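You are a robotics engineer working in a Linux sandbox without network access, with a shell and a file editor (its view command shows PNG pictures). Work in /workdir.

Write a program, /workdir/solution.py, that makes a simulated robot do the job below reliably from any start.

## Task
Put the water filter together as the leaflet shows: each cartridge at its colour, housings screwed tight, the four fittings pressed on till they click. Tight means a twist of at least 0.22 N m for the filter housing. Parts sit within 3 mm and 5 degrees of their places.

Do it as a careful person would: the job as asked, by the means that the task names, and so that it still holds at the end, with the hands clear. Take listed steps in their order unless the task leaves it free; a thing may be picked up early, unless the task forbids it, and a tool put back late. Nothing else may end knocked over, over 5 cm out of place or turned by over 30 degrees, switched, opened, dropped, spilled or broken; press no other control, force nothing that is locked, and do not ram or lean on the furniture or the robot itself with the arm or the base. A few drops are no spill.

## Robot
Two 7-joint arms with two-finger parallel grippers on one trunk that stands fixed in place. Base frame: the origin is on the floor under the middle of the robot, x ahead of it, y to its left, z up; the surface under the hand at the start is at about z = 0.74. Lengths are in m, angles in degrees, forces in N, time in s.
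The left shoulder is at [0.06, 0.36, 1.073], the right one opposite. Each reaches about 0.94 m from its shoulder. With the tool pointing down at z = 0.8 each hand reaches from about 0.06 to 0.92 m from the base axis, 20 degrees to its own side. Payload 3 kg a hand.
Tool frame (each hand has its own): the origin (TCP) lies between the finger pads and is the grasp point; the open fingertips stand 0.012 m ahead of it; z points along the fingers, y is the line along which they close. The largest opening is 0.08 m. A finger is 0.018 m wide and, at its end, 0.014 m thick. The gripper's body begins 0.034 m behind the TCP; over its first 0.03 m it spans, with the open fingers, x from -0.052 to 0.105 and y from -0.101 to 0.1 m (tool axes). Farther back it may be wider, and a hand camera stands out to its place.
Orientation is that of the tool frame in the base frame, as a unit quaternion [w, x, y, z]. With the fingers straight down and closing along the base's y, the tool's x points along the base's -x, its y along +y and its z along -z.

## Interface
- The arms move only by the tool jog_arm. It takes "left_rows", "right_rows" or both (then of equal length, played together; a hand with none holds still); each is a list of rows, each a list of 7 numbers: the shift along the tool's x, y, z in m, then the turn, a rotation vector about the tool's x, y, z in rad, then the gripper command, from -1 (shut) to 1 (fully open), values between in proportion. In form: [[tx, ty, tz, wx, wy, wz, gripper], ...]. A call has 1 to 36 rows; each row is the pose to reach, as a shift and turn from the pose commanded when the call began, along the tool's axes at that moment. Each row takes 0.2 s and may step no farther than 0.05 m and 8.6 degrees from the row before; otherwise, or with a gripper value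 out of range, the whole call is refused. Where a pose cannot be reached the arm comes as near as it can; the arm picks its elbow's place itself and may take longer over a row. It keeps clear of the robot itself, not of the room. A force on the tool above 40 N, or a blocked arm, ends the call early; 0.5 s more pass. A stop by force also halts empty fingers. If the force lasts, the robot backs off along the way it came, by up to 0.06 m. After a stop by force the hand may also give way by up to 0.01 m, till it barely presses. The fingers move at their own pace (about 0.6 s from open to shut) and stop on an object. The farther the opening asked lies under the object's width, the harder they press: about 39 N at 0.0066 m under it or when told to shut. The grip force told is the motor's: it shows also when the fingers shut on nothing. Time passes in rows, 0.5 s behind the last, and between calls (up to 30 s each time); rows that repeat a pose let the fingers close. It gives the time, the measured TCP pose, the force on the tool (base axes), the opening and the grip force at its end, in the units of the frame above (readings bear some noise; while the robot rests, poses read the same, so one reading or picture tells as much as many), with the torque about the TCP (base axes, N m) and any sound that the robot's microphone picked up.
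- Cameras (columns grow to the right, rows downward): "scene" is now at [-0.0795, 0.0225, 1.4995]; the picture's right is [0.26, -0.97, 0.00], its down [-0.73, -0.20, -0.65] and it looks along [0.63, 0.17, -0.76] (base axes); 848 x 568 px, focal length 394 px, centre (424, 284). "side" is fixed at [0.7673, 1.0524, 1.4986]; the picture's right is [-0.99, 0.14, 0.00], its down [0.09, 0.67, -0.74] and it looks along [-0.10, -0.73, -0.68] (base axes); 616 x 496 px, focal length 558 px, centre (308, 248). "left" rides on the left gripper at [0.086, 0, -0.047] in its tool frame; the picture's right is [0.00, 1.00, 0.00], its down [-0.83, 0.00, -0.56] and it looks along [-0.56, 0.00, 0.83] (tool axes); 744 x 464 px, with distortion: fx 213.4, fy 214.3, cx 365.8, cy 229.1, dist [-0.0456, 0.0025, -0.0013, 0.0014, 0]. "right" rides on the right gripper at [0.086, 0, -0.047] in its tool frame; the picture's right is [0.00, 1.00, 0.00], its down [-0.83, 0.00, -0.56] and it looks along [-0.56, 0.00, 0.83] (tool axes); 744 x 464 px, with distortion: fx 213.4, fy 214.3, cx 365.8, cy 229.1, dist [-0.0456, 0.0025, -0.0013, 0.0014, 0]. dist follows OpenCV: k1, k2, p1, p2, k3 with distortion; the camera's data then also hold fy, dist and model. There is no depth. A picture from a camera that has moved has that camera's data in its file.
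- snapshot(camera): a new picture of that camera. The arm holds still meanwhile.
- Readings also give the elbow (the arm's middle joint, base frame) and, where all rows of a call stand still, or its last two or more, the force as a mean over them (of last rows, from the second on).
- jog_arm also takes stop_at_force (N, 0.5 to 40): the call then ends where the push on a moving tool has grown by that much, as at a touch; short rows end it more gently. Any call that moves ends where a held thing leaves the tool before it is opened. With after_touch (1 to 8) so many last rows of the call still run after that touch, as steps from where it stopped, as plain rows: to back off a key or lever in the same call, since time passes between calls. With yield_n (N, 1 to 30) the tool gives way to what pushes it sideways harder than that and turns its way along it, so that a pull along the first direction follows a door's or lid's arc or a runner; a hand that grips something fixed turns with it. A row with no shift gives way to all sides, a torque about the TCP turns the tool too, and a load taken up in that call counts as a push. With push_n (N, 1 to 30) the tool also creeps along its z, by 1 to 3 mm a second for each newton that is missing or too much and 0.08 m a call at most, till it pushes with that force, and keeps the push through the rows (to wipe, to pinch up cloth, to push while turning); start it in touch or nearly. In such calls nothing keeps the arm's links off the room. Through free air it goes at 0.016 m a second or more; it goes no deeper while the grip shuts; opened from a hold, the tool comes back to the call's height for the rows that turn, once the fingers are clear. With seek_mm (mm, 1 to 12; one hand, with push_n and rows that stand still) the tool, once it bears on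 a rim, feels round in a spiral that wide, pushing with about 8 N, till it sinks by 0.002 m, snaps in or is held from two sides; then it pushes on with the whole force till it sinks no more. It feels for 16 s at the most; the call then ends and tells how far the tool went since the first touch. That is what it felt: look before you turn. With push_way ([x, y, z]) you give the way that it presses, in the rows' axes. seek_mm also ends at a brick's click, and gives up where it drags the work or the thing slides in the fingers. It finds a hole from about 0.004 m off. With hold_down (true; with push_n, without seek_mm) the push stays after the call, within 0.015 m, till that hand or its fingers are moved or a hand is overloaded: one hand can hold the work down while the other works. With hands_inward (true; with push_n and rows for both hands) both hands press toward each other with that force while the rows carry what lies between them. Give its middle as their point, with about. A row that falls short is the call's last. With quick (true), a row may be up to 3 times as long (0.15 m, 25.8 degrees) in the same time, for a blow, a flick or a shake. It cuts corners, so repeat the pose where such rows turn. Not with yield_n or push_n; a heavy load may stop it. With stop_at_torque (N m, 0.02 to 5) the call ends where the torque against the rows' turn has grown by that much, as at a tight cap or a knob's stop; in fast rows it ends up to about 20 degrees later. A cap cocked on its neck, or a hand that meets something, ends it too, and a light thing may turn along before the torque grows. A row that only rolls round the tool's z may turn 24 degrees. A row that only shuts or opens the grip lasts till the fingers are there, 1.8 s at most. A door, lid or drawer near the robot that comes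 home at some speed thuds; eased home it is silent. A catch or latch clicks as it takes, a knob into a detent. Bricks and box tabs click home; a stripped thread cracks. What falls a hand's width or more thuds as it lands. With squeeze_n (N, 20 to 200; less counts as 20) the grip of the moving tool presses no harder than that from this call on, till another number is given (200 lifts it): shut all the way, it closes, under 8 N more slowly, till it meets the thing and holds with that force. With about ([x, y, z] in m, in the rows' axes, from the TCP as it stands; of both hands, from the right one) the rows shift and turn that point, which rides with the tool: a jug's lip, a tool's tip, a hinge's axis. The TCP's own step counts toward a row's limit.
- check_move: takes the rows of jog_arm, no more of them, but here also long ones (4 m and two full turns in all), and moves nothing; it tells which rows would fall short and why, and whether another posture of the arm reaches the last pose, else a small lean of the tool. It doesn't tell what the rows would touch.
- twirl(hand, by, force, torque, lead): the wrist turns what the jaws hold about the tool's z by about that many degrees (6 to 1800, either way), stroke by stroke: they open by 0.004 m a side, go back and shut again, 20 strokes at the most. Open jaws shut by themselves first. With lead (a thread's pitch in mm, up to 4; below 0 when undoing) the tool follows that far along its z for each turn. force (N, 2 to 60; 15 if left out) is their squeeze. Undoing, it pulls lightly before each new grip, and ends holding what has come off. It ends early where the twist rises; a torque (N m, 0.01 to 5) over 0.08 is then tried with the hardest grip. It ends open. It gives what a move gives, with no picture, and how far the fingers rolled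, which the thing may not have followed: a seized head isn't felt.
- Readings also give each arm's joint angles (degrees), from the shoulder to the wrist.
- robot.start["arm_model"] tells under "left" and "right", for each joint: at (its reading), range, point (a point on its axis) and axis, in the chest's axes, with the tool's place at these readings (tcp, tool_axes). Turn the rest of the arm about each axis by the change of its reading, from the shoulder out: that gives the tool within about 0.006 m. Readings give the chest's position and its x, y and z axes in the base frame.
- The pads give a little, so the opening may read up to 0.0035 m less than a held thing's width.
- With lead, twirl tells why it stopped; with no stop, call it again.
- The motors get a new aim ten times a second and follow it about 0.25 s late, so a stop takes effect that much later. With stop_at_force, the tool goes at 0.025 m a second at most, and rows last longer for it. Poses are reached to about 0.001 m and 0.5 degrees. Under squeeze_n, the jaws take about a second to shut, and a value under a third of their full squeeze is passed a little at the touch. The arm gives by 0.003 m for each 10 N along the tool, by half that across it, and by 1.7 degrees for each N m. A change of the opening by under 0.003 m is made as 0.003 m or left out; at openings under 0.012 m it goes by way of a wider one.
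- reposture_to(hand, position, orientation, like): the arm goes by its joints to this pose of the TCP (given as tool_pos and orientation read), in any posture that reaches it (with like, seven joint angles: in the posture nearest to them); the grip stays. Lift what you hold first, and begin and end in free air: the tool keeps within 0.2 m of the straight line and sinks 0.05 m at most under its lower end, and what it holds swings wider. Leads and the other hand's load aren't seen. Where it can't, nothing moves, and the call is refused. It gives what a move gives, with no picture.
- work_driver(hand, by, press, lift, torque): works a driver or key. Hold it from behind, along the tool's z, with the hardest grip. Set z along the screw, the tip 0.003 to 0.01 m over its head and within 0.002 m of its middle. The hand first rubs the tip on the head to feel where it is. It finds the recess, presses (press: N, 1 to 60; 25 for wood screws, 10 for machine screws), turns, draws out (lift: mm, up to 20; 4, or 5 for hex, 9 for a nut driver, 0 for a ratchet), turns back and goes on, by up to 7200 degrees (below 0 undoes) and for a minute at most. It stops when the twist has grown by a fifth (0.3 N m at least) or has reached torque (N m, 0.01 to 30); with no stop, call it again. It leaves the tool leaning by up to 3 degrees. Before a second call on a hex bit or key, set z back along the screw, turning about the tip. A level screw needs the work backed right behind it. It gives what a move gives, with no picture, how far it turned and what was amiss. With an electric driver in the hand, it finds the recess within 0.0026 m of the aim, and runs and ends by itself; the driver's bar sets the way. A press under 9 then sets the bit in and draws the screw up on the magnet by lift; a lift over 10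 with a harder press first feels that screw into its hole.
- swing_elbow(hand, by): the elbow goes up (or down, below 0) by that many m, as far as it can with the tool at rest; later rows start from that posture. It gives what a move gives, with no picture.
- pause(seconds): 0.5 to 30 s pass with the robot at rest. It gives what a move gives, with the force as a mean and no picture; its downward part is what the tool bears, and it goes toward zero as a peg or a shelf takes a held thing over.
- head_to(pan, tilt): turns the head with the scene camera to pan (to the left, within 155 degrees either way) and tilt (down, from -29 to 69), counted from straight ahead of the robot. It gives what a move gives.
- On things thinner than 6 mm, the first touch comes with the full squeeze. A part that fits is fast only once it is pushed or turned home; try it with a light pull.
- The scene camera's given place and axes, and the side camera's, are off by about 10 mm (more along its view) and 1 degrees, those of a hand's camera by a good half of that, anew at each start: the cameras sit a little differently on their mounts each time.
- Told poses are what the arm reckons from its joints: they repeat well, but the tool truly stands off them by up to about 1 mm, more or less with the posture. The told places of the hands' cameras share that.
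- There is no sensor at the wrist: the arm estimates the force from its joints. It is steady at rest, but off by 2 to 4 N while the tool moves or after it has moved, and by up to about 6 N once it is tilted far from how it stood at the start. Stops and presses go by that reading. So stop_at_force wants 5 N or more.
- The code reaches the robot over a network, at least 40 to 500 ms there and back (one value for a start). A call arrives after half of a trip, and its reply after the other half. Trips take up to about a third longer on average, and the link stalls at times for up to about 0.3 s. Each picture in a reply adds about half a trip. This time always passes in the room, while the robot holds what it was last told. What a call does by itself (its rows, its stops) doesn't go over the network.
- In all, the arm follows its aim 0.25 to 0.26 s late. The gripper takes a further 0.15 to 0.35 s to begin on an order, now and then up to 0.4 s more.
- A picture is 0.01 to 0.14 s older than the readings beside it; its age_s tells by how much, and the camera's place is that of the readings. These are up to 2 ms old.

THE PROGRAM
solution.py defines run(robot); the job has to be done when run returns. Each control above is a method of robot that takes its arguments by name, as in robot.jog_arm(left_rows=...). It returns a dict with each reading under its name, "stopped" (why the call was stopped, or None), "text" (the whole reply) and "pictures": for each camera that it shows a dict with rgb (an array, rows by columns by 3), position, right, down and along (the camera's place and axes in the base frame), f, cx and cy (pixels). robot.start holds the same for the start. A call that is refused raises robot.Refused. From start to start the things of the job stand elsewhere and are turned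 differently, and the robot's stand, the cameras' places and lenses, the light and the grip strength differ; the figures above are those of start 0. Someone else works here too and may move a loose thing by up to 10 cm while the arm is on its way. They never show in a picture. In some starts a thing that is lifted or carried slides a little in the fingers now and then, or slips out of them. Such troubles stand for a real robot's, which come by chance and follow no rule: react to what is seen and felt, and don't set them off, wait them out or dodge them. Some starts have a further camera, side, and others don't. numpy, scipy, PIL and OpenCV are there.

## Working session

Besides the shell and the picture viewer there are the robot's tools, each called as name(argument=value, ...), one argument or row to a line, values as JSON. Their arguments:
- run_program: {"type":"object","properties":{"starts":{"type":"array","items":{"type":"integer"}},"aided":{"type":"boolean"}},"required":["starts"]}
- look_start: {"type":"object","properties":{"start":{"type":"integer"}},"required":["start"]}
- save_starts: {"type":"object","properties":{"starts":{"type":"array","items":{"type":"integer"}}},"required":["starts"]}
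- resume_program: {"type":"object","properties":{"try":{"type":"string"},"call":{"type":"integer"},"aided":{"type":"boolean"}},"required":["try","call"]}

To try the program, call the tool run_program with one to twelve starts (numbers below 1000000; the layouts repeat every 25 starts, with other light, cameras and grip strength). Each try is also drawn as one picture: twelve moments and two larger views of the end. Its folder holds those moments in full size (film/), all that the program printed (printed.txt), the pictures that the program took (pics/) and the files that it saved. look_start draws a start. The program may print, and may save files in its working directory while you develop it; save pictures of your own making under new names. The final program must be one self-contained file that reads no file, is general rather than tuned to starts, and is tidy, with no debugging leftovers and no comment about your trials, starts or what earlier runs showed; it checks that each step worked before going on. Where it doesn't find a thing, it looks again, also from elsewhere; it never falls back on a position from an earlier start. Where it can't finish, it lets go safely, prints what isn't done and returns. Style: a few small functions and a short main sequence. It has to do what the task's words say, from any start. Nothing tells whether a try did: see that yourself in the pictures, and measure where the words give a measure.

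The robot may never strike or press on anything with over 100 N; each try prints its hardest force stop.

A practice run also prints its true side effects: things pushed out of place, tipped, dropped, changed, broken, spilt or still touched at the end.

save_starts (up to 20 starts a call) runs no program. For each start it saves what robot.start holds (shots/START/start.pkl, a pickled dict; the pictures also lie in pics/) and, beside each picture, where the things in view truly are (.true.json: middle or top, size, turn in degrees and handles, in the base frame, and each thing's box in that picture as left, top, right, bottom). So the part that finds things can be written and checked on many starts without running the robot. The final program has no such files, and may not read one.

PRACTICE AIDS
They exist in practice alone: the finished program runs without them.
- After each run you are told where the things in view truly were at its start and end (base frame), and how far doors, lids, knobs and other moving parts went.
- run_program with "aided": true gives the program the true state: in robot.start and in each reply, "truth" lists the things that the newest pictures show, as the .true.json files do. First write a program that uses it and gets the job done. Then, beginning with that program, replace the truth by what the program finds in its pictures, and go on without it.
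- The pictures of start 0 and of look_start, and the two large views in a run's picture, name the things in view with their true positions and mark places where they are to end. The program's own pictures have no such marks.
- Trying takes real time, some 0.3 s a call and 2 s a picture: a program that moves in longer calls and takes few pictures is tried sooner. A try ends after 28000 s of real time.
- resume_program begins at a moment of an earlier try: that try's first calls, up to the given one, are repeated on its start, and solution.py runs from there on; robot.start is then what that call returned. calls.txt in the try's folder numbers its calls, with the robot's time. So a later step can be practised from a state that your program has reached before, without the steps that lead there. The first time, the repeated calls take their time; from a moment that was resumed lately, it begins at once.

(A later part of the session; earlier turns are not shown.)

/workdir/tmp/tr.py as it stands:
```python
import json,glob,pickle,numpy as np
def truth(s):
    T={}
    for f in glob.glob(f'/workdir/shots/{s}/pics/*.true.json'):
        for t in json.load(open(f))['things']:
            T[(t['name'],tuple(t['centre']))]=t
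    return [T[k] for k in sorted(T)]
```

```bash
cd /workdir; ls; ls src tmp dev runs | head -150; cat src/a_arm.py
```

```text
dev
pics
runs
shots
solution.py
src
start0
tmp
dev:
d1.py
e1.py
e10.py
e11.py
e12.py
e13.py
e14.py
e2.py
e3.py
e4.py
e5.py
e6.py
e7.py
e8.py
e9.py
kin.py
lib0.py
vis0.py

runs:
003_start3
004_start3
005_start3
006_start3
007_start3
008_start3
009_start3
010_start3
011_start3
011_start4
011_start5
012_start3
013_start3
014_start3
015_start3
016_start3
017_start3
018_start13
019_start25
019_start26
020_start27
020_start29
020_start31
020_start32
020_start34
020_start37
020_start38
020_start39
020_start41
020_start46

src:
a_arm.py
b2_parts.py
b_vision.py
c_plan.py

tmp:
a.png
b.png
ba.py
ba3.npy
cal.pkl
cal2.pkl
col.py
col2.py
geo.py
lib.py
m0.png
m1.png
m2.png
meas.py
mont.py
plan_test.py
r2.py
r3.py
reach.py
ring.py
t1.py
t2.py
t3.py
t4.py
t5.py
t6.py
t7.py
tr.py
truths.py
truths.txt
"""Assembles the water filter with the left arm and its hand camera.

A pose is [x, y, z, azimuth, pitch]: the camera faces along the azimuth and the
fingers lean that way by the pitch, so the jaws always close level.
"""
import itertools
from dataclasses import dataclass

import cv2
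import numpy as np
from scipy.ndimage import gaussian_filter1d
from scipy.spatial.transform import Rotation

UP = np.array([0.0, 0.0, 1.0])


class Trouble(Exception):
    """A step did not work."""


# ---------------------------------------------------------------- the arm

def turned(vector):
    return Rotation.from_rotvec(vector).as_matrix()


def heading(degrees):
    angle = np.radians(degrees)
    return np.stack([np.cos(angle), np.sin(angle), 0 * angle], -1)


def bearing(vector):
    return np.degrees(np.arctan2(vector[..., 1], vector[..., 0]))


def wrapped(degrees, middle=0):
    return (degrees - middle + 180) % 360 - 180 + middle


def tool_axes(pose):
    ahead, side, pitch = heading(pose[3]), heading(pose[3] + 90), np.radians(pose[4])
    along = ahead * np.sin(pitch) - UP * np.cos(pitch)
    return np.stack([np.cross(side, along), side, along], -1)


def lifted(pose, height):
    return pose + np.array([0, 0, height, 0, 0])


class Arm:
    """One arm. Rows count from the commanded pose, so that is tracked as `aim`."""

    def __init__(self, robot, side):
        self.robot, self.side = robot, side
        self.shoulder = np.array([0.06, 0.36 if side == "left" else -0.36, 1.073])
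        self.read(robot.start)
        self.aim, self.aim_axes, self.jaws = self.position, self.axes, 1.0

    def read(self, reply):
        w, x, y, z = reply[self.side + "_orientation"]
        self.axes = Rotation.from_quat([x, y, z, w]).as_matrix()
        self.position = np.array(reply[self.side + "_tool_pos"])
        self.force = np.array(reply[self.side + "_ft_force"])
        self.twist = reply[self.side + "_ft_torque"][2]
        self.width = reply[self.side + "_gripper_width"]
        self.stopped, self.text = reply.get("stopped"), reply.get("text", "")

    def unwound(self, pose):
        """The same pose, with the azimuth counted in the wrist's range."""
        middle = bearing(pose[:3] - self.shoulder) - 45
        return np.array([*pose[:3], wrapped(pose[3], middle), pose[4]])

    @property
    def pose(self):
        azimuth = bearing(self.aim_axes[:, 1]) - 90
        along = self.aim_axes[:, 2]
        pitch = np.degrees(np.arctan2(along @ heading(azimuth), -along[2]))
        return self.unwound(np.array([*self.aim, azimuth, pitch]))

    def row(self, pose):
        turn = Rotation.from_matrix(self.aim_axes.T @ tool_axes(pose)).as_rotvec()
        return [*map(float, (pose[:3] - self.aim) @ self.aim_axes), *map(float, turn), self.jaws]

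    def play(self, poses, **options):
        """One call. The aim then follows the reading, by half where they nearly agree."""
        rows = {self.side + "_rows": [self.row(pose) for pose in poses]}
        self.read(self.robot.jog_arm(**rows, **options))
        goal, axes = poses[-1][:3], tool_axes(poses[-1])
        miss, tilt = self.position - goal, Rotation.from_matrix(self.axes @ axes.T).as_rotvec()
        share = 1.0 if self.stopped or np.linalg.norm(miss) > 0.0012 else 0.5
        self.aim, self.aim_axes = goal + share * miss, turned(share * tilt) @ axes

    def move(self, goal, speed=0.18, spin=38, **options):
        """Goes straight to a pose; False if it was stopped on the way."""
        start, goal = self.pose, self.unwound(goal)
        seconds = max(np.linalg.norm((goal - start)[:3]) / speed, np.abs(goal - start)[3:].sum() / spin)
        poses = list(np.linspace(start, goal, int(seconds / 0.2) + 2)[1:]) + [goal]
        while poses:
            count = 20 if len(poses) > 22 else 22
            self.play(poses[:count], **options)
            poses = [] if self.stopped else poses[count:]
        return not self.stopped

    def grip(self, width, **options):
        self.jaws = float(np.clip(width / 0.04 - 1, -1, 1))
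        self.play([self.pose], **options)
        return self.width

    def reaches(self, *poses):
        """Whether the arm can follow the way through these poses."""
        way = [self.pose] + [self.unwound(pose) for pose in poses]
        rows = [self.row(pose) for a, b in zip(way, way[1:])
                for pose in np.linspace(a, b, int(abs(b[3] - a[3]) / 60) + 2)[1:]]
        return "every row is in reach" in self.robot.check_move(**{self.side + "_rows": rows})["text"]
```

```bash
cd /workdir; cat src/b_vision.py
```

```text
# ---------------------------------------------------------------- seeing

# Hues as log(R/G), log(G/B) after white balance.
HUES = {"yellow": (0.15, 1.13), "green": (-0.8, 0.57), "orange": (0.68, 1.1), "red": (1.4, 0.08),
        "rubber": (1.05, 0.3), "blue": (-0.68, -0.68)}
PAINTS = list(HUES) + ["black", "white", "steel"]


class View:
    """A picture of the hand camera, with a likelihood map for each paint."""

    def __init__(self, picture, arm, mount):
        self.rgb, self.mount = picture["rgb"].astype(np.float32), mount
        self.told = np.array(picture["position"])
        self.told_axes = Rotation.from_matrix(np.c_[picture["right"], picture["down"], picture["along"]]).as_matrix()
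        self.focal, self.centre = np.array([picture["f"], picture["fy"]]), np.array([picture["cx"], picture["cy"]])
        self.lens = picture["dist"]
        self.paints = paint_maps(cv2.GaussianBlur(self.rgb, (0, 0), 0.7))
        self.free = np.ones(self.rgb.shape[:2], np.float32)
        for part in (*np.split(finger_points(arm.width), 2), BODY[BODY[:, 0] < 0.025]):
            hull = cv2.convexHull(self.pixels(arm.position + part @ arm.axes.T).astype(np.int32))
            cv2.fillConvexPoly(self.free, hull, 0)
        self.free = cv2.erode(self.free, np.ones((9, 9)), borderValue=0)

    @property
    def eye(self):
        return self.told + self.told_axes @ self.mount[:3]

    def pixels(self, points):
        seen = (points - self.eye) @ (self.told_axes @ turned(self.mount[3:]))
        x, y = np.moveaxis(seen[..., :2] / np.maximum(seen[..., 2:], 1e-3), -1, 0)
        k1, k2, p1, p2, k3 = self.lens
        r2 = np.minimum(x * x + y * y, 5)
        gain = 1 + r2 * (k1 + r2 * (k2 + r2 * k3))
        return np.stack([x * gain + 2 * p1 * x * y + p2 * (r2 + 2 * x * x),
                         y * gain + 2 * p2 * x * y + p1 * (r2 + 2 * y * y)], -1) * self.focal + self.centre

    def index(self, pixels):
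        return tuple(np.clip(np.rint(pixels[..., k]), 0, self.free.shape[1 - k] - 1).astype(int) for k in (1, 0))

    def normals(self, edges):
        """The middle of each edge in the picture, and the way to its inside."""
        ends = self.pixels(edges)
        way = ends[..., 1, :] - ends[..., 0, :]
        way /= np.linalg.norm(way, axis=-1, keepdims=True) + 1e-9
        return ends.mean(-2), way[..., ::-1] * [1, -1]

    def contrast(self, edges, paints, depth):
        """For each edge, how much more its inside has its paint than its outside; and whether it is in view."""
        middle, inward = self.normals(edges)
        reach = np.maximum(depth * self.focal[0] / np.linalg.norm(edges[..., 0, :] - self.eye, axis=-1), 1.5)
        inside, outside = (self.index(middle + sign * inward * reach[..., None]) for sign in (1, -1))
        seen = self.free[inside] * self.free[outside]
        return seen * (self.paints[(paints, *inside)] - self.paints[(paints, *outside)]), seen

    def trace(self, edges, paints, window):
        """Finds each edge within so many pixels, to a fraction of a pixel."""
        middle, inward = self.normals(edges)
        steps = np.arange(-window - 2, window + 2.1, 0.5)
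        line = (middle[:, None] + inward[:, None] * steps[:, None]).astype(np.float32)
        colours = cv2.remap(self.rgb, line[..., 0], line[..., 1], cv2.INTER_CUBIC)
        slope = gaussian_filter1d(np.linalg.norm(colours[:, 5:-3] - colours[:, 3:-5], axis=-1), 1, axis=1)
        paint, free = self.paints[(paints[:, None], *self.index(line))], self.free[self.index(line)]
        mirror = 0.3 * (paints[:, None] == PAINTS.index("steel"))  # it shows its surroundings' colour
        gain = (paint[:, 8:] - paint[:, :-8] + mirror) * free[:, 8:] * free[:, :-8]
        each = np.arange(len(line))
        best = np.clip((slope * (gain > 0.2)).argmax(1), 1, slope.shape[1] - 2)
        before, peak, after = (slope[each, best + k] for k in (-1, 0, 1))
        shift = steps[best + 4] + 0.25 * (before - after) / np.minimum(before - 2 * peak + after, -1e-6)
        found = (gain[each, best] > 0.2) & (peak > 4) & (peak >= before) & (peak >= after)
        return middle + inward * shift[:, None], inward * found[:, None]


def paint_maps(rgb):
    def hues(image):
        return -np.diff(np.log(image + 0.04), axis=-1)

    sample = rgb[::4, ::4].reshape(-1, 3)
    sample = sample[np.linalg.norm(hues(sample / 255) - 0.05, axis=-1) < 0.2]
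    white = np.median(sample[sample[:, 1] >= np.percentile(sample[:, 1], 75)], 0)
    hue, light = hues(rgb / white), (rgb / white).max(-1)
    maps = {"steel": np.exp(-(hue ** 2).sum(-1) / 0.2)}
    for name, centre in HUES.items():
        centre = np.float32(centre)
        deeper = np.maximum(hue @ centre / (centre @ centre), 1)
        maps[name] = np.exp(-((hue / deeper[..., None] - centre) ** 2).sum(-1) / 0.2)
    maps["black"] = np.clip((0.5 - light) / 0.25, 0, 1) * maps["steel"]
    maps["white"] = np.clip((light - 0.25) / 0.35, 0, 1) * maps["steel"] ** 2
    return np.stack([maps[name] for name in PAINTS]).astype(np.float32)


def placed(points, place):
    """From a thing's frame to the robot's. A place is [x, y, z, yaw, tilt x, tilt y]."""
    return place[:3] + points @ place_axes(place).T


def place_axes(place):
    return turned(np.radians([place[4], place[5], 0])) @ turned(UP * np.radians(place[3]))


def edges_of(outline, eye):
    """An outline, seen from a point of its own frame, as short edges with their paints."""
    lines = outline(eye)
    edges = np.concatenate([np.stack([line[:-1], line[1:]], 1) for _, line in lines])
    return edges, np.concatenate([[PAINTS.index(paint)] * (len(line) - 1) for paint, line in lines])


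def edges_in(view, outline, place):
    edges, paints = edges_of(outline, (view.eye - place[:3]) @ place_axes(place))
    return placed(edges, place), paints


def support(view, outline, place, depth=0.0012):
    """How well the picture bears out a thing at this place, from 0 to about 0.8."""
    contrast, seen = view.contrast(*edges_in(view, outline, place), depth)
    return contrast.sum() / max(seen.sum(), 0.6 * len(seen))


def refine(views, outline, place, spread, windows=(5, 3, 2, 1.5), mount_spread=0):
    """Fits a place to the edges in the pictures; with mount_spread, the camera's mount as well."""
    mount = views[0].mount
    values, prior = np.r_[place, mount], np.r_[place, np.zeros(6)]
    spread = np.r_[spread, np.ones(6) * mount_spread]
    steps = np.diag(spread)[spread > 0]

    def misses(values):
        mount[:] = values[6:]
        return np.concatenate([((view.pixels(placed(own, values)).mean(1) - found) * inward).sum(1)
                               for view, own, (found, inward) in traced])

    for window in windows:
        traced = []
        for view in views:
            own, paints = edges_of(outline, (view.eye - values[:3]) @ place_axes(values))
            traced.append((view, own, view.trace(placed(own, values), paints, window)))
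        miss = misses(values)
        slopes = np.array([(misses(values + 0.01 * step) - miss) / 0.01 for step in steps])
        offset, change = (values - prior)[spread > 0] / spread[spread > 0], np.zeros(len(steps))
        for scale in np.linspace(window, max(0.4, window / 4), 6):
            weighted = slopes / (1 + ((miss + change @ slopes) / scale) ** 2)
            change = -np.linalg.solve(weighted @ slopes.T + np.eye(len(steps)), weighted @ miss + offset)
        values = values + change @ steps
        mount[:] = values[6:]
    return values[:6]


def search(views, kind, middle, reach, yaws=(None,)):
    """Tries upright places on a grid around a point; yields the best ones with their scores."""
    steps = np.arange(-reach, reach + 1e-6, kind.grain)
    grid = middle + np.stack([*np.meshgrid(steps, steps), np.zeros((len(steps),) * 2)], -1).reshape(-1, 3)
    edges, paints = edges_of(kind.outline, np.array([-0.1, 0, 0.25]))

    def rate(view, places, every):
        yaw = bearing(places[:, :3] - view.eye) if yaws[0] is None else places[:, 3]
        axes = np.stack([heading(yaw), heading(yaw + 90), 0 * heading(yaw) + UP], 1)
        contrast, seen = view.contrast(places[:, None, None, :3] + edges[::every] @ axes[:, None], paints[::every], kind.grain)
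        return np.array([contrast.mean(1), seen.mean(1)])

    places = []
    for view in views:
        close = grid[np.linalg.norm(grid - view.eye, axis=1) < 0.55]
        for yaw in yaws:
            near = close
            for paint, point in kind.marks:
                spots = view.index(view.pixels(near + turned(UP * np.radians(yaw or 0)) @ point))
                near = near[view.paints[PAINTS.index(paint)][spots] * view.free[spots] > 0.3]
            near = np.c_[near, np.full(len(near), yaw or 0), np.zeros((len(near), 2))]
            places.append(near[np.argsort(-rate(view, near, 5)[0])[:max(20, 300 // len(yaws))]])
    places = np.unique(np.vstack(places), axis=0)
    total, weight = sum(rate(view, places, 2) for view in views)
    scores = total / np.maximum(weight, 0.8)
    while len(places) and scores.max() > 0.08:
        best = places[scores.argmax()]
        yield best, scores.max()
        apart = np.linalg.norm(places[:, :2] - best[:2], axis=1) > 0.016
        places, scores = places[apart], scores[apart]


# Outlines are lists of (paint, line); a line runs anticlockwise round its paint as the camera sees it.

def arc(x, y, z, radius, start=0, end=360):
    count = int(np.clip(radius * abs(end - start) / 0.17, 6, 30))
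    return np.array([x, y, z]) + radius * heading(np.linspace(start, end, count + 1))


def rectangle(x, y, z, half_x, half_y):
    corners = np.array([x, y, z]) + np.array([[1, 1, 0], [-1, 1, 0], [-1, -1, 0], [1, -1, 0]]) * [half_x, half_y, 0]
    return [np.linspace(a, b, int(np.clip(np.linalg.norm(b - a) / 0.004, 5, 14)))[1:-1]
            for a, b in zip(corners, np.roll(corners, -1, 0))]


def tube(middle, radius, eye):
    """The two sides of a round tube."""
    ray, way = middle - eye, np.gradient(middle, axis=0, edge_order=2)
    side = np.cross(ray, way)
    distance = np.linalg.norm(side, axis=1, keepdims=True) / np.linalg.norm(way, axis=1, keepdims=True)
    side /= np.linalg.norm(side, axis=1, keepdims=True) + 1e-12
    toward = np.cross(side, way / np.linalg.norm(way, axis=1, keepdims=True))
    sine = np.minimum(radius / (distance + 1e-9), 0.9)
    return [(middle + radius * (sign * side * np.sqrt(1 - sine ** 2) + toward * sine))[::sign] for sign in (1, -1)]


def barrel(x, y, low, high, radius, eye):
    """An upright cylinder: the far rim of its top, the near rim of its foot and its sides."""
    away = bearing(np.array([x, y, 0]) - eye)
    sides = tube(np.linspace([x, y, low], [x, y, high], int(np.clip((high - low) / 0.003, 3, 16))), radius, eye)
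    return [arc(x, y, high, radius, away - 90, away + 90), arc(x, y, low, radius, away + 100, away + 260), *sides]


def painted(paint, lines):
    return [(paint, line) for line in lines]
```

```bash
cd /workdir; cat src/b2_parts.py; cat src/c_plan.py; cat tmp/lib.py; cat dev/d1.py
```

```text
# ---------------------------------------------------------------- the parts
# The base's frame: origin on its top at the middle collar, x to the inlet end, y to the labels.

COLLARS = {"yellow": 0.088, "black": 0.0, "green": -0.088}
BASE_HEIGHT = 0.034


def base_outline(eye):
    lines = [("orange", arc(-0.162, 0.0238, 0, 0.0107))]
    for paint, x in COLLARS.items():
        lines += painted(paint, rectangle(x, 0.0378, 0, 0.0239, 0.0049))
    for paint, y in (("red", 0.0237), ("blue", -0.0223)):
        lines += painted(paint, barrel(0.158, y, 0, 0.0127, 0.0101, eye)[:2])
        lines.append((paint, arc(0.158, y, 0.0127, 0.0049)[::-1]))
    lines.append(("black", arc(-0.162, -0.022, 0.0128, 0.005)))
    return lines + painted("white", rectangle(-0.004, 0.0004, -0.0015, 0.184, 0.0477))


def seal_outline(eye):
    return painted("rubber", tube(arc(0, 0, 0, 0.0261), 0.0023, eye))


def cartridge_outline(paint):
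    def outline(eye):
        away = bearing(-eye)
        body = barrel(0, 0, 0.007, 0.080, 0.018, eye)[1:] + [arc(0, 0, 0.083, 0.019, away + 250, away + 110)]
        cap = [arc(0, 0, 0.089, 0.019, away - 90, away + 90)]
        return painted(paint, body) + painted("white", cap) + [("black", arc(0, 0, 0.09, 0.005))]
    return outline


def housing_outline(eye):
    away = bearing(-eye)
    return painted("blue", [arc(0, 0, 0.108, 0.017, away - 70, away + 70), arc(0, 0, 0.091, 0.0283, away + 50, away + 310),
                            arc(0, 0, 0, 0.0283, away + 105, away + 255)])


def knob_outline(eye):
    return painted("orange", barrel(0, 0, 0, 0.018, 0.0122, eye))


def stopper_outline(eye):
    return painted("red", barrel(0, 0, 0.0135, 0.026, 0.0087, eye))


def elbow_outline(eye):
    nose = tube(np.linspace([0.009, 0, 0.0255], [0.0195, 0, 0.0255], 6), 0.0065, eye)
    return painted("blue", barrel(0, 0, 0.013, 0.032, 0.009, eye) + nose)


def spout_outline(eye):
    bend = np.radians(np.linspace(180, 0, 12))
    arch = np.c_[0.021 + 0.0175 * np.cos(bend), 0 * bend, 0.088 + 0.014 * np.sin(bend)]
    middle = np.vstack([np.linspace([0.001, 0, 0.038], [0.0035, 0, 0.084], 12), arch])
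    return painted("steel", tube(middle, 0.0052, eye) + barrel(0, 0, 0.014, 0.031, 0.009, eye)[2:])


@dataclass
class Kind:
    name: str
    outline: callable
    marks: list  # (paint, point) that the search starts from
    rest: float  # height of its frame over the table as it is laid out
    grain: float = 0.002


BASE = Kind("base", base_outline, [(p, [x, 0.0378, 0]) for p, x in COLLARS.items()], BASE_HEIGHT, 0.003)
SEAL = Kind("seal", seal_outline, [("rubber", [0.0261, 0, 0]), ("rubber", [-0.013, 0.0226, 0])], 0.0183)
CARTRIDGES = {p: Kind(p + " cartridge", cartridge_outline(p), [("black", [0, 0, 0.09]), ("white", [0.012, 0, 0.09]), ("white", [-0.012, 0, 0.09])], 0)
              for p in COLLARS}
HOUSING = Kind("housing", housing_outline, [("blue", [x, y, 0.108]) for x in (-0.01, 0.01) for y in (-0.01, 0.01)], 0, 0.0025)
KNOB = Kind("knob", knob_outline, [("orange", [0, 0, 0.012])], 0.008)
STOPPER = Kind("stopper", stopper_outline, [("red", [0, 0, 0.02])], 0.008)
ELBOW = Kind("elbow", elbow_outline, [("blue", [0, 0, 0.026]), ("blue", [0.015, 0, 0.026])], 0.008)
SPOUT = Kind("spout", spout_outline, [("steel", [0.021, 0, 0.102])], 0.008)

# ---------------------------------------------------------------- planning

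AZIMUTHS = np.arange(-180, 180, 10)
PITCHES = np.arange(-50, 56, 5)


def box_points(*spans):
    """Points on the faces of a box, at most 12 mm apart."""
    grid = np.array(list(itertools.product(*[np.linspace(a, b, int(abs(b - a) / 0.012) + 2) for a, b in spans])))
    return grid[((grid == grid.min(0)) | (grid == grid.max(0))).any(1)]


BODY = np.vstack([box_points((-0.021, 0.021), (-0.101, 0.101), (-0.07, -0.034)),
                  box_points((-0.03, 0.03), (-0.101, 0.101), (-0.11, -0.10)),
                  box_points((-0.052, -0.025), (-0.017, 0.017), (-0.08, -0.043)),
                  box_points((0.072, 0.107), (-0.015, 0.015), (-0.08, -0.04)),
                  box_points((0.02, 0.08), (-0.015, 0.015), (-0.07, -0.06))])


def finger_points(width):
    half = np.vstack([box_points((-0.009, 0.009), (width / 2, width / 2 + 0.014), (-0.01, 0.012)),
                      box_points((-0.01, 0.01), (width / 2 + 0.015, width / 2 + 0.026), (-0.034, -0.02))])
    return np.vstack([half, half * [1, -1, 1]])


def clearance(points, posts):
    """Least distance of each set of points from upright cylinders (x, y, radius, top)."""
    least = np.full(points.shape[:-2], 1.0)
    for x, y, radius, top in posts:
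        out, over = np.hypot(points[..., 0] - x, points[..., 1] - y) - radius, points[..., 2] - top
        distance = np.where((out > 0) & (over > 0), np.hypot(out, over), np.maximum(out, over))
        least = np.minimum(least, distance.min(-1))
    return least


def pose_costs(arm, poses, width, posts, base):
    """How awkward each pose is: little room, little reach to spare, much lean."""
    axes = np.array([tool_axes(pose) for pose in poses])
    tcp, along = poses[:, :3], axes[:, :, 2]
    hand = tcp[:, None] + np.vstack([BODY, finger_points(width)]) @ axes.transpose(0, 2, 1)
    flange = tcp - 0.207 * along
    inward = arm.shoulder - flange
    inward -= along * (inward * along).sum(1, keepdims=True)
    wrist = flange + 0.088 * inward / np.linalg.norm(inward, axis=1, keepdims=True)
    links = np.stack([tcp - 0.14 * along, flange, wrist, 0.85 * wrist + 0.15 * arm.shoulder], 1)
    behind = (hand - base[:3]) @ heading(base[3] + 90) - min(0, (tcp[0] - base[:3]) @ heading(base[3] + 90))
    room = np.minimum.reduce([clearance(hand, posts), clearance(links, posts) - 0.06,
                              hand[:, :len(BODY), 2].min(1) - (base[2] - 0.02), behind.min(1) + 0.115])
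    spare = 0.7194 - np.linalg.norm(wrist - arm.shoulder, axis=1)
    roll = np.abs(wrapped(poses[:, 3] - bearing(tcp - arm.shoulder) + 45))
    costs = (np.maximum(0.025 - room, 0) ** 2 * 2e4 + np.maximum(0.02 - spare, 0) * 100
             + np.abs(poses[:, 4]) / 25 + roll / 200 + np.maximum(roll - 120, 0) / 10)
    return np.where((room > 0.002) & (spare > 0.001) & (roll < 150), costs, np.inf)
import pickle,glob,time,sys,os
os.environ['OPENBLAS_NUM_THREADS']='1'
exec(''.join(open('/workdir/src/'+f).read() for f in('a_arm.py','b_vision.py','b2_parts.py','c_plan.py')))
np.set_printoptions(precision=4,suppress=True,linewidth=170)
class FA:
    def __init__(s,d): s.position,s.axes=d['tool']; s.width=d['w']
def mk(d,m):
    if isinstance(d,str): d=pickle.load(open(d,'rb'))
    v=View(d,FA(d),m); v.d=d; return v
def draw(v,items,k=3,crop=None,size=130):
    im=cv2.resize((v.rgb*(.6+.4*v.free[...,None])).astype(np.uint8)[...,::-1],None,fx=k,fy=k,interpolation=cv2.INTER_CUBIC)
    for o,p in items:
        e,pt=edges_in(v,o,p); mid,inw=v.normals(e); f,ok=v.trace(e,pt,1.5)
        for q,n,g in zip(mid,inw,ok):
            P=lambda q:tuple(np.round((q+.5)*k-.5).astype(int).clip(-9999,9999).tolist())
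            cv2.line(im,P(q),P(q+n*.8),(255,255,0),1); cv2.circle(im,P(q),1,(0,255,0) if g.any() else (255,0,255),-1)
    if crop is not None:
        c=(v.pixels(np.array(crop))*k).astype(int); s=size*k//2; im=np.pad(im,((s,s),(s,s),(0,0))); c=np.clip(c,0,np.array(im.shape[1::-1])-2*s); im=im[c[1]:c[1]+2*s,c[0]:c[0]+2*s]
    return im[::-1,::-1].copy()
def sheet(ims,cols,f='/workdir/tmp/a.png'):
    ims=list(ims)
    while len(ims)%cols: ims.append(ims[0]*0)
    cv2.imwrite(f,np.vstack([np.hstack(ims[i:i+cols]) for i in range(0,len(ims),cols)]))

import pickle
def run(robot):
    L,Rr=Arm(robot,'left'),Arm(robot,'right')
    Rr.move(lifted(Rr.pose,.08)); Rr.move(np.array([.35,-.40,1.15,0,0]))
    out=[]
    def snap(tag):
        r=robot.snapshot(camera='left'); d=dict(r['pictures']['left']); d.update(tag=tag,truth=r.get('truth'),tool=(L.position,L.axes),w=L.width); out.append(d); return d
    L.move(np.array([.58,.36,1.06,0,0])); d=snap('over')
    b=[t for t in d['truth'] if t['name']=='filter base'][0]; y=b['yaw']+180; o=np.array([*b['centre'][:2],0])+.004*heading(y)
    def at(a,b,z,az,p): return np.array([*(o+a*heading(y)+b*heading(y+90)+z*UP),y+az,p])
    for tag,p in (('c0',at(-.05,.03,.92,0,-10)),('c1',at(0,-.02,.92,-90,10)),('c2',at(.05,.03,.92,-180,-10)),('s0',at(.26,.06,.96,-90,0)),('s1',at(-.28,.06,.98,-90,0))):
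        ok=L.reaches(p); L.move(p); snap(tag); e=np.linalg.norm(L.position-p[:3])
        if not ok or e>.002 or L.stopped: print(tag,ok,round(e,4),L.stopped)
    L.move(at(.044,-.06,.90,-90,0)); L.grip(0); snap('f')
    pickle.dump(out,open('views.pkl','wb'))
```

```bash
cd /workdir; cat tmp/t3.py; cat tmp/plan_test.py; cat tmp/truths.txt | head -40; cat tmp/geo.py
```

```text
exec(open('tmp/lib.py').read())
C=pickle.load(open('tmp/cal2.pkl','rb'))
K=[(SEAL,'housing seal',3),(HOUSING,'filter housing',3),(CARTRIDGES['yellow'],'sediment',1),(CARTRIDGES['black'],'carbon',1),(CARTRIDGES['green'],'mineral',1),(KNOB,'knob',1),(STOPPER,'stopper',1),(ELBOW,'elbow',1),(SPOUT,'spout',1)]
for f,(m,base) in C.items():
    D={d['tag']:d for d in pickle.load(open(f,'rb'))}; V=[mk(D[k],m) for k in('over','c0','c1','c2','s0','s1')]; s=f[5:16]; t0=time.time()
    T={(t['name'],tuple(t['centre'])):t for d in D.values() for t in d['truth']}.values()
    for kind,n,c in K:
        tr=[t for t in T if n in t['name']]; P=np.array([t['centre'][:2] for t in tr])
        if n in('elbow','spout'): P=P-heading(tr[0]['yaw']+270)[:2]*(.0055 if n=='elbow' else .0175)
        mid=np.r_[base[:2],.74+kind.rest]; reach=.5
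        if n in('spout','elbow'): mid[:2]=P[0]; reach=.03 if n=='spout' else .1
        r=list(itertools.islice(search(V,kind,mid,reach,np.arange(0,360,15) if n in('elbow','spout') else (None,)),c+3))
        good=[sc for p,sc in r if np.linalg.norm(P-p[:2],axis=1).min()<.005]; bad=[sc for p,sc in r if np.linalg.norm(P-p[:2],axis=1).min()>=.005]
        s+=' %s %d/%d/%d'%(n[-4:],len(good),100*min(good+[1]),100*max(bad+[0]))
    print(s,'%.0fs'%(time.time()-t0),flush=True)
import sys,time; sys.path.insert(0,'tmp')
from tr import truth
exec(open('src/a_arm.py').read()+open('src/c_plan.py').read())
class A: shoulder=np.array([.06,.36,1.073])
G=np.array(list(itertools.product(AZIMUTHS,PITCHES)),float)
def table(p,z,w,posts,base,off=0,daz=0):
    az=G[:,0]+daz
    poses=np.c_[np.array([p[0],p[1],z])+off*heading(az+90),az,G[:,1]]
    return pose_costs(A,poses,w,posts,base).reshape(36,-1)
def best(a,b):
    t=a[:,None]+b[None]; i,j,k=np.unravel_index(t.argmin(),t.shape); return '%.1f(%d,%d,%d)'%(t.min(),AZIMUTHS[i],AZIMUTHS[j],PITCHES[k])
for s in range(25):
    T=truth(s); g=lambda n:[np.array(t['centre']) for t in T if n in t['name']]
    b=[t for t in T if t['name']=='filter base'][0]; base=np.array([*b['centre'][:2],.774,b['yaw']+180]); Aa=heading(base[3]);B=heading(base[3]+90)
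    base[:3]+=.004*Aa
    bp=lambda a,b:base[:3]+a*Aa+b*B
    by=[t for t in T if t['name']=='spout'][0]['yaw']+180; nose=heading(by+90)
    knob,stop=g('knob')[0],g('stopper')[0]; el=g('elbow')[0]-.0055*nose; sp=g('spout')[0]-.017*nose
    fit=[(*knob[:2],.013,.767),(*stop[:2],.009,.775),(*el[:2],.02,.784)]; spout=[(*(sp+k*nose)[:2],.008,.856) for k in (0,.019,.038)]
    hs=[(*h[:2],.029,.848) for h in g('filter housing')]; bs=[(*bp(a,0)[:2],.05,.79) for a in np.linspace(-.16,.16,7)]
    cs={k:g(n)[0] for k,n in ((1,'sediment'),(0,'carbon'),(-1,'mineral'))}; done=[]; out=[]
    for k in sorted(cs,key=lambda k:np.linalg.norm((cs[k]-A.shoulder)[:2])):
        c=cs.pop(k); posts=fit+spout+hs+done+[(*x[:2],.019,.83) for x in cs.values()]
        out.append('%.3f:'%np.linalg.norm((c-A.shoulder)[:2])+best(table(c,.822,.066,posts+bs,base),table(bp(.088*k,0),.862,.066,posts,base))); done.append((*bp(.088*k,0)[:2],.019,.866))
    hs=[(*bp(.088*k,0)[:2],r,z) for k in(-1,0,1) for r,z in((.0285,.874),(.018,.886))]
    out.append('S'+best(table(stop,.775,.034,[fit[0],fit[2]]+spout+hs+bs,base),table(bp(.158,.024),.801,.034,hs,base)))
    out.append('K'+best(table(knob,.762,.04,spout+hs+bs,base),table(bp(-.162,.024),.79,.04,hs,base)))
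    for z in(.836,.85):
        a=table(sp,z,.03,hs+bs,base,0,by); c=table(bp(-.162,-.022),z+.026,.03,hs,base,0,base[3])
        t=(a+c); t[np.abs(wrapped(AZIMUTHS+90))>20]=np.inf; i,k=np.unravel_index(t.argmin(),t.shape); out.append('P%.1f(%d,%d)'%(t.min(),AZIMUTHS[i],PITCHES[k]))
    print(s,*out)
== 0 ['scene', 'right', 'left', 'side'] [0.3931, 0.5449, 0.994] [0.4783, 0.0809, 1.0553] [0.0, 0.0, 1.0, 0.0] [14.9, 49.4] [0.0001, 0.0001, 1.0731]
    carbon cartridge [0.915, 0.525, 0.785] [0.038, 0.038, 0.09] -112.0 0 [0.74, 0.83] 
    drain stopper [0.775, 0.568, 0.762] [0.018, 0.018, 0.026] -144.0 0 [0.748, 0.775] 
    feeder leaflet [0.651, -0.015, 0.873] [0.42, 0.193, 0.265] 45.0 0 [0.74, 1.005] 
    filter base [0.675, 0.276, 0.765] [0.37, 0.096, 0.05] -139.0 0 [0.74, 0.79] 
    filter housing [0.355, 0.102, 0.794] [0.057, 0.057, 0.108] -108.0 0 [0.74, 0.848] 
    filter housing [0.423, 0.189, 0.794] [0.057, 0.057, 0.108] -155.0 0 [0.74, 0.848] 
    filter housing [0.52, 0.078, 0.794] [0.057, 0.057, 0.108] -131.0 0 [0.74, 0.848] 
    housing seal [0.503, 0.326, 0.758] [0.057, 0.057, 0.004] -133.0 0 [0.756, 0.761] 
    housing seal [0.558, 0.384, 0.758] [0.057, 0.057, 0.004] -133.0 0 [0.756, 0.761] 
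    housing seal [0.612, 0.443, 0.758] [0.057, 0.057, 0.004] -133.0 0 [0.756, 0.761] 
    inlet elbow [0.816, 0.605, 0.766] [0.018, 0.029, 0.036] -144.0 0 [0.749, 0.784] 
    mineral cartridge [0.89, 0.431, 0.785] [0.038, 0.038, 0.09] -127.0 0 [0.74, 0.83] 
    seal board [0.558, 0.384, 0.749] [0.23, 0.07, 0.018] -133.0 0 [0.74, 0.758] 
    sediment cartridge [0.839, 0.479, 0.785] [0.038, 0.038, 0.09] -147.0 0 [0.74, 0.83] 
    spout [0.856, 0.651, 0.801] [0.019, 0.053, 0.106] -144.0 3 [0.747, 0.855] 
    tap knob [0.734, 0.538, 0.758] [0.025, 0.025, 0.019] -144.0 0 [0.748, 0.767] 
== 1 ['scene', 'right', 'left', 'side'] [0.4474, 0.4773, 1.0338] [0.5966, 0.007, 1.0189] [0.001, 0.0, 1.0, 0.0] [15.6, 48.4] [-0.0, -0.0002, 1.0731]
    carbon cartridge [0.918, 0.574, 0.785] [0.038, 0.038, 0.09] -106.0 0 [0.74, 0.83] 
    drain stopper [0.757, 0.549, 0.762] [0.018, 0.018, 0.026] -133.0 0 [0.748, 0.775] 
    feeder leaflet [0.651, -0.015, 0.873] [0.42, 0.193, 0.265] 45.0 0 [0.74, 1.005] 
    filter base [0.658, 0.28, 0.765] [0.37, 0.096, 0.05] -131.0 0 [0.74, 0.79] 
    filter housing [0.342, 0.107, 0.794] [0.057, 0.057, 0.108] -103.0 0 [0.74, 0.848] 
    filter housing [0.408, 0.236, 0.794] [0.057, 0.057, 0.108] -133.0 0 [0.74, 0.848] 
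    filter housing [0.511, 0.077, 0.794] [0.057, 0.057, 0.108] -149.0 0 [0.74, 0.848] 
    housing seal [0.515, 0.307, 0.758] [0.057, 0.057, 0.004] -134.0 0 [0.756, 0.761] 
    housing seal [0.571, 0.365, 0.758] [0.057, 0.057, 0.004] -134.0 0 [0.756, 0.761] 
    housing seal [0.626, 0.423, 0.758] [0.057, 0.057, 0.004] -134.0 0 [0.756, 0.761] 
    inlet elbow [0.79, 0.593, 0.766] [0.018, 0.029, 0.036] -133.0 0 [0.749, 0.784] 
    mineral cartridge [0.902, 0.47, 0.785] [0.038, 0.038, 0.09] -106.0 0 [0.74, 0.83] 
    seal board [0.571, 0.365, 0.749] [0.23, 0.07, 0.018] -134.0 0 [0.74, 0.758] 
    sediment cartridge [0.807, 0.481, 0.785] [0.038, 0.038, 0.09] -161.0 0 [0.74, 0.83] 
    spout [0.821, 0.646, 0.801] [0.019, 0.053, 0.106] -133.0 3 [0.747, 0.855] 
    tap knob [0.723, 0.512, 0.758] [0.025, 0.025, 0.019] -133.0 0 [0.748, 0.767] 
== 2 ['scene', 'right', 'left', 'side'] [0.3875, 0.5483, 1.0697] [0.4783, 0.0818, 1.0758] [0.0, 0.001, 1.0, 0.0] [15.6, 47.9] [0.0, 0.0002, 1.073]
    carbon cartridge [0.908, 0.624, 0.785] [0.038, 0.038, 0.09] -124.0 0 [0.74, 0.83] 
    drain stopper [0.744, 0.519, 0.762] [0.018, 0.018, 0.026] -134.0 0 [0.748, 0.775] 
    feeder leaflet [0.651, -0.015, 0.873] [0.42, 0.193, 0.265] 45.0 0 [0.74, 1.005] 
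    filter base [0.672, 0.274, 0.765] [0.37, 0.096, 0.05] -139.0 0 [0.74, 0.79] 
    filter housing [0.354, 0.132, 0.794] [0.057, 0.057, 0.108] -107.0 0 [0.74, 0.848] 
exec(open('tmp/lib.py').read())
def geofit(make,p0,sets,spread,psig=.002,windows=(4,3,2,1.5,1.5)):
    """sets: list of (views, place)"""
    names=list(p0); x=np.r_[list(p0.values()),np.concatenate([p for _,p in sets])].astype(float); x0=x.copy()
    sg=np.r_[np.full(len(names),psig),np.tile(spread,len(sets))]; lo=sg>0; n=len(names)
    def own(x,i,v):
        pl=x[n+6*i:n+6*i+6]; return pl,(v.eye-pl[:3])@place_axes(pl)
    for w in windows:
        tr=[]
        for i,(V,_) in enumerate(sets):
            for v in V:
                pl,eye=own(x,i,v); e,pt=edges_of(make(**dict(zip(names,x))),eye); tr.append((i,v,eye,len(e),v.trace(placed(e,pl),pt,w)))
        def res(y):
            z=x0.copy(); z[lo]+=y*sg[lo]; o=make(**dict(zip(names,z))); r=[]
            for i,v,eye,k,(f,inw) in tr:
                e=edges_of(o,eye)[0]
                r.append(((v.pixels(placed(e,z[n+6*i:n+6*i+6])).mean(1)-f)*inw).sum(1) if len(e)==k else np.zeros(k))
            return np.concatenate(r+[y*.3])
        y=(x-x0)[lo]/sg[lo]; r0=res(y); J=np.array([(res(y+1e-4*e)-r0)/1e-4 for e in np.eye(len(y))]); J[abs(J)>1e3]=0; c=0*y
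        for sc in np.linspace(w,max(.4,w/4),6):
            W=J/(1+((r0+c@J)/sc)**2); c=-np.linalg.solve(W@J.T+.3*np.eye(len(y)),W@r0)
        x=x0.copy(); x[lo]+=(y+c)*sg[lo]
    class s: fun=r0
    r=s.fun[s.fun!=0]; print({k:round(float(v),4) for k,v in zip(names,x)},'med %.2f'%np.median(abs(r)),len(r),len(s.fun))
    return make(**dict(zip(names,x))),x[n:].reshape(-1,6)
m3=np.load('tmp/ba3.npy')[:6]
```

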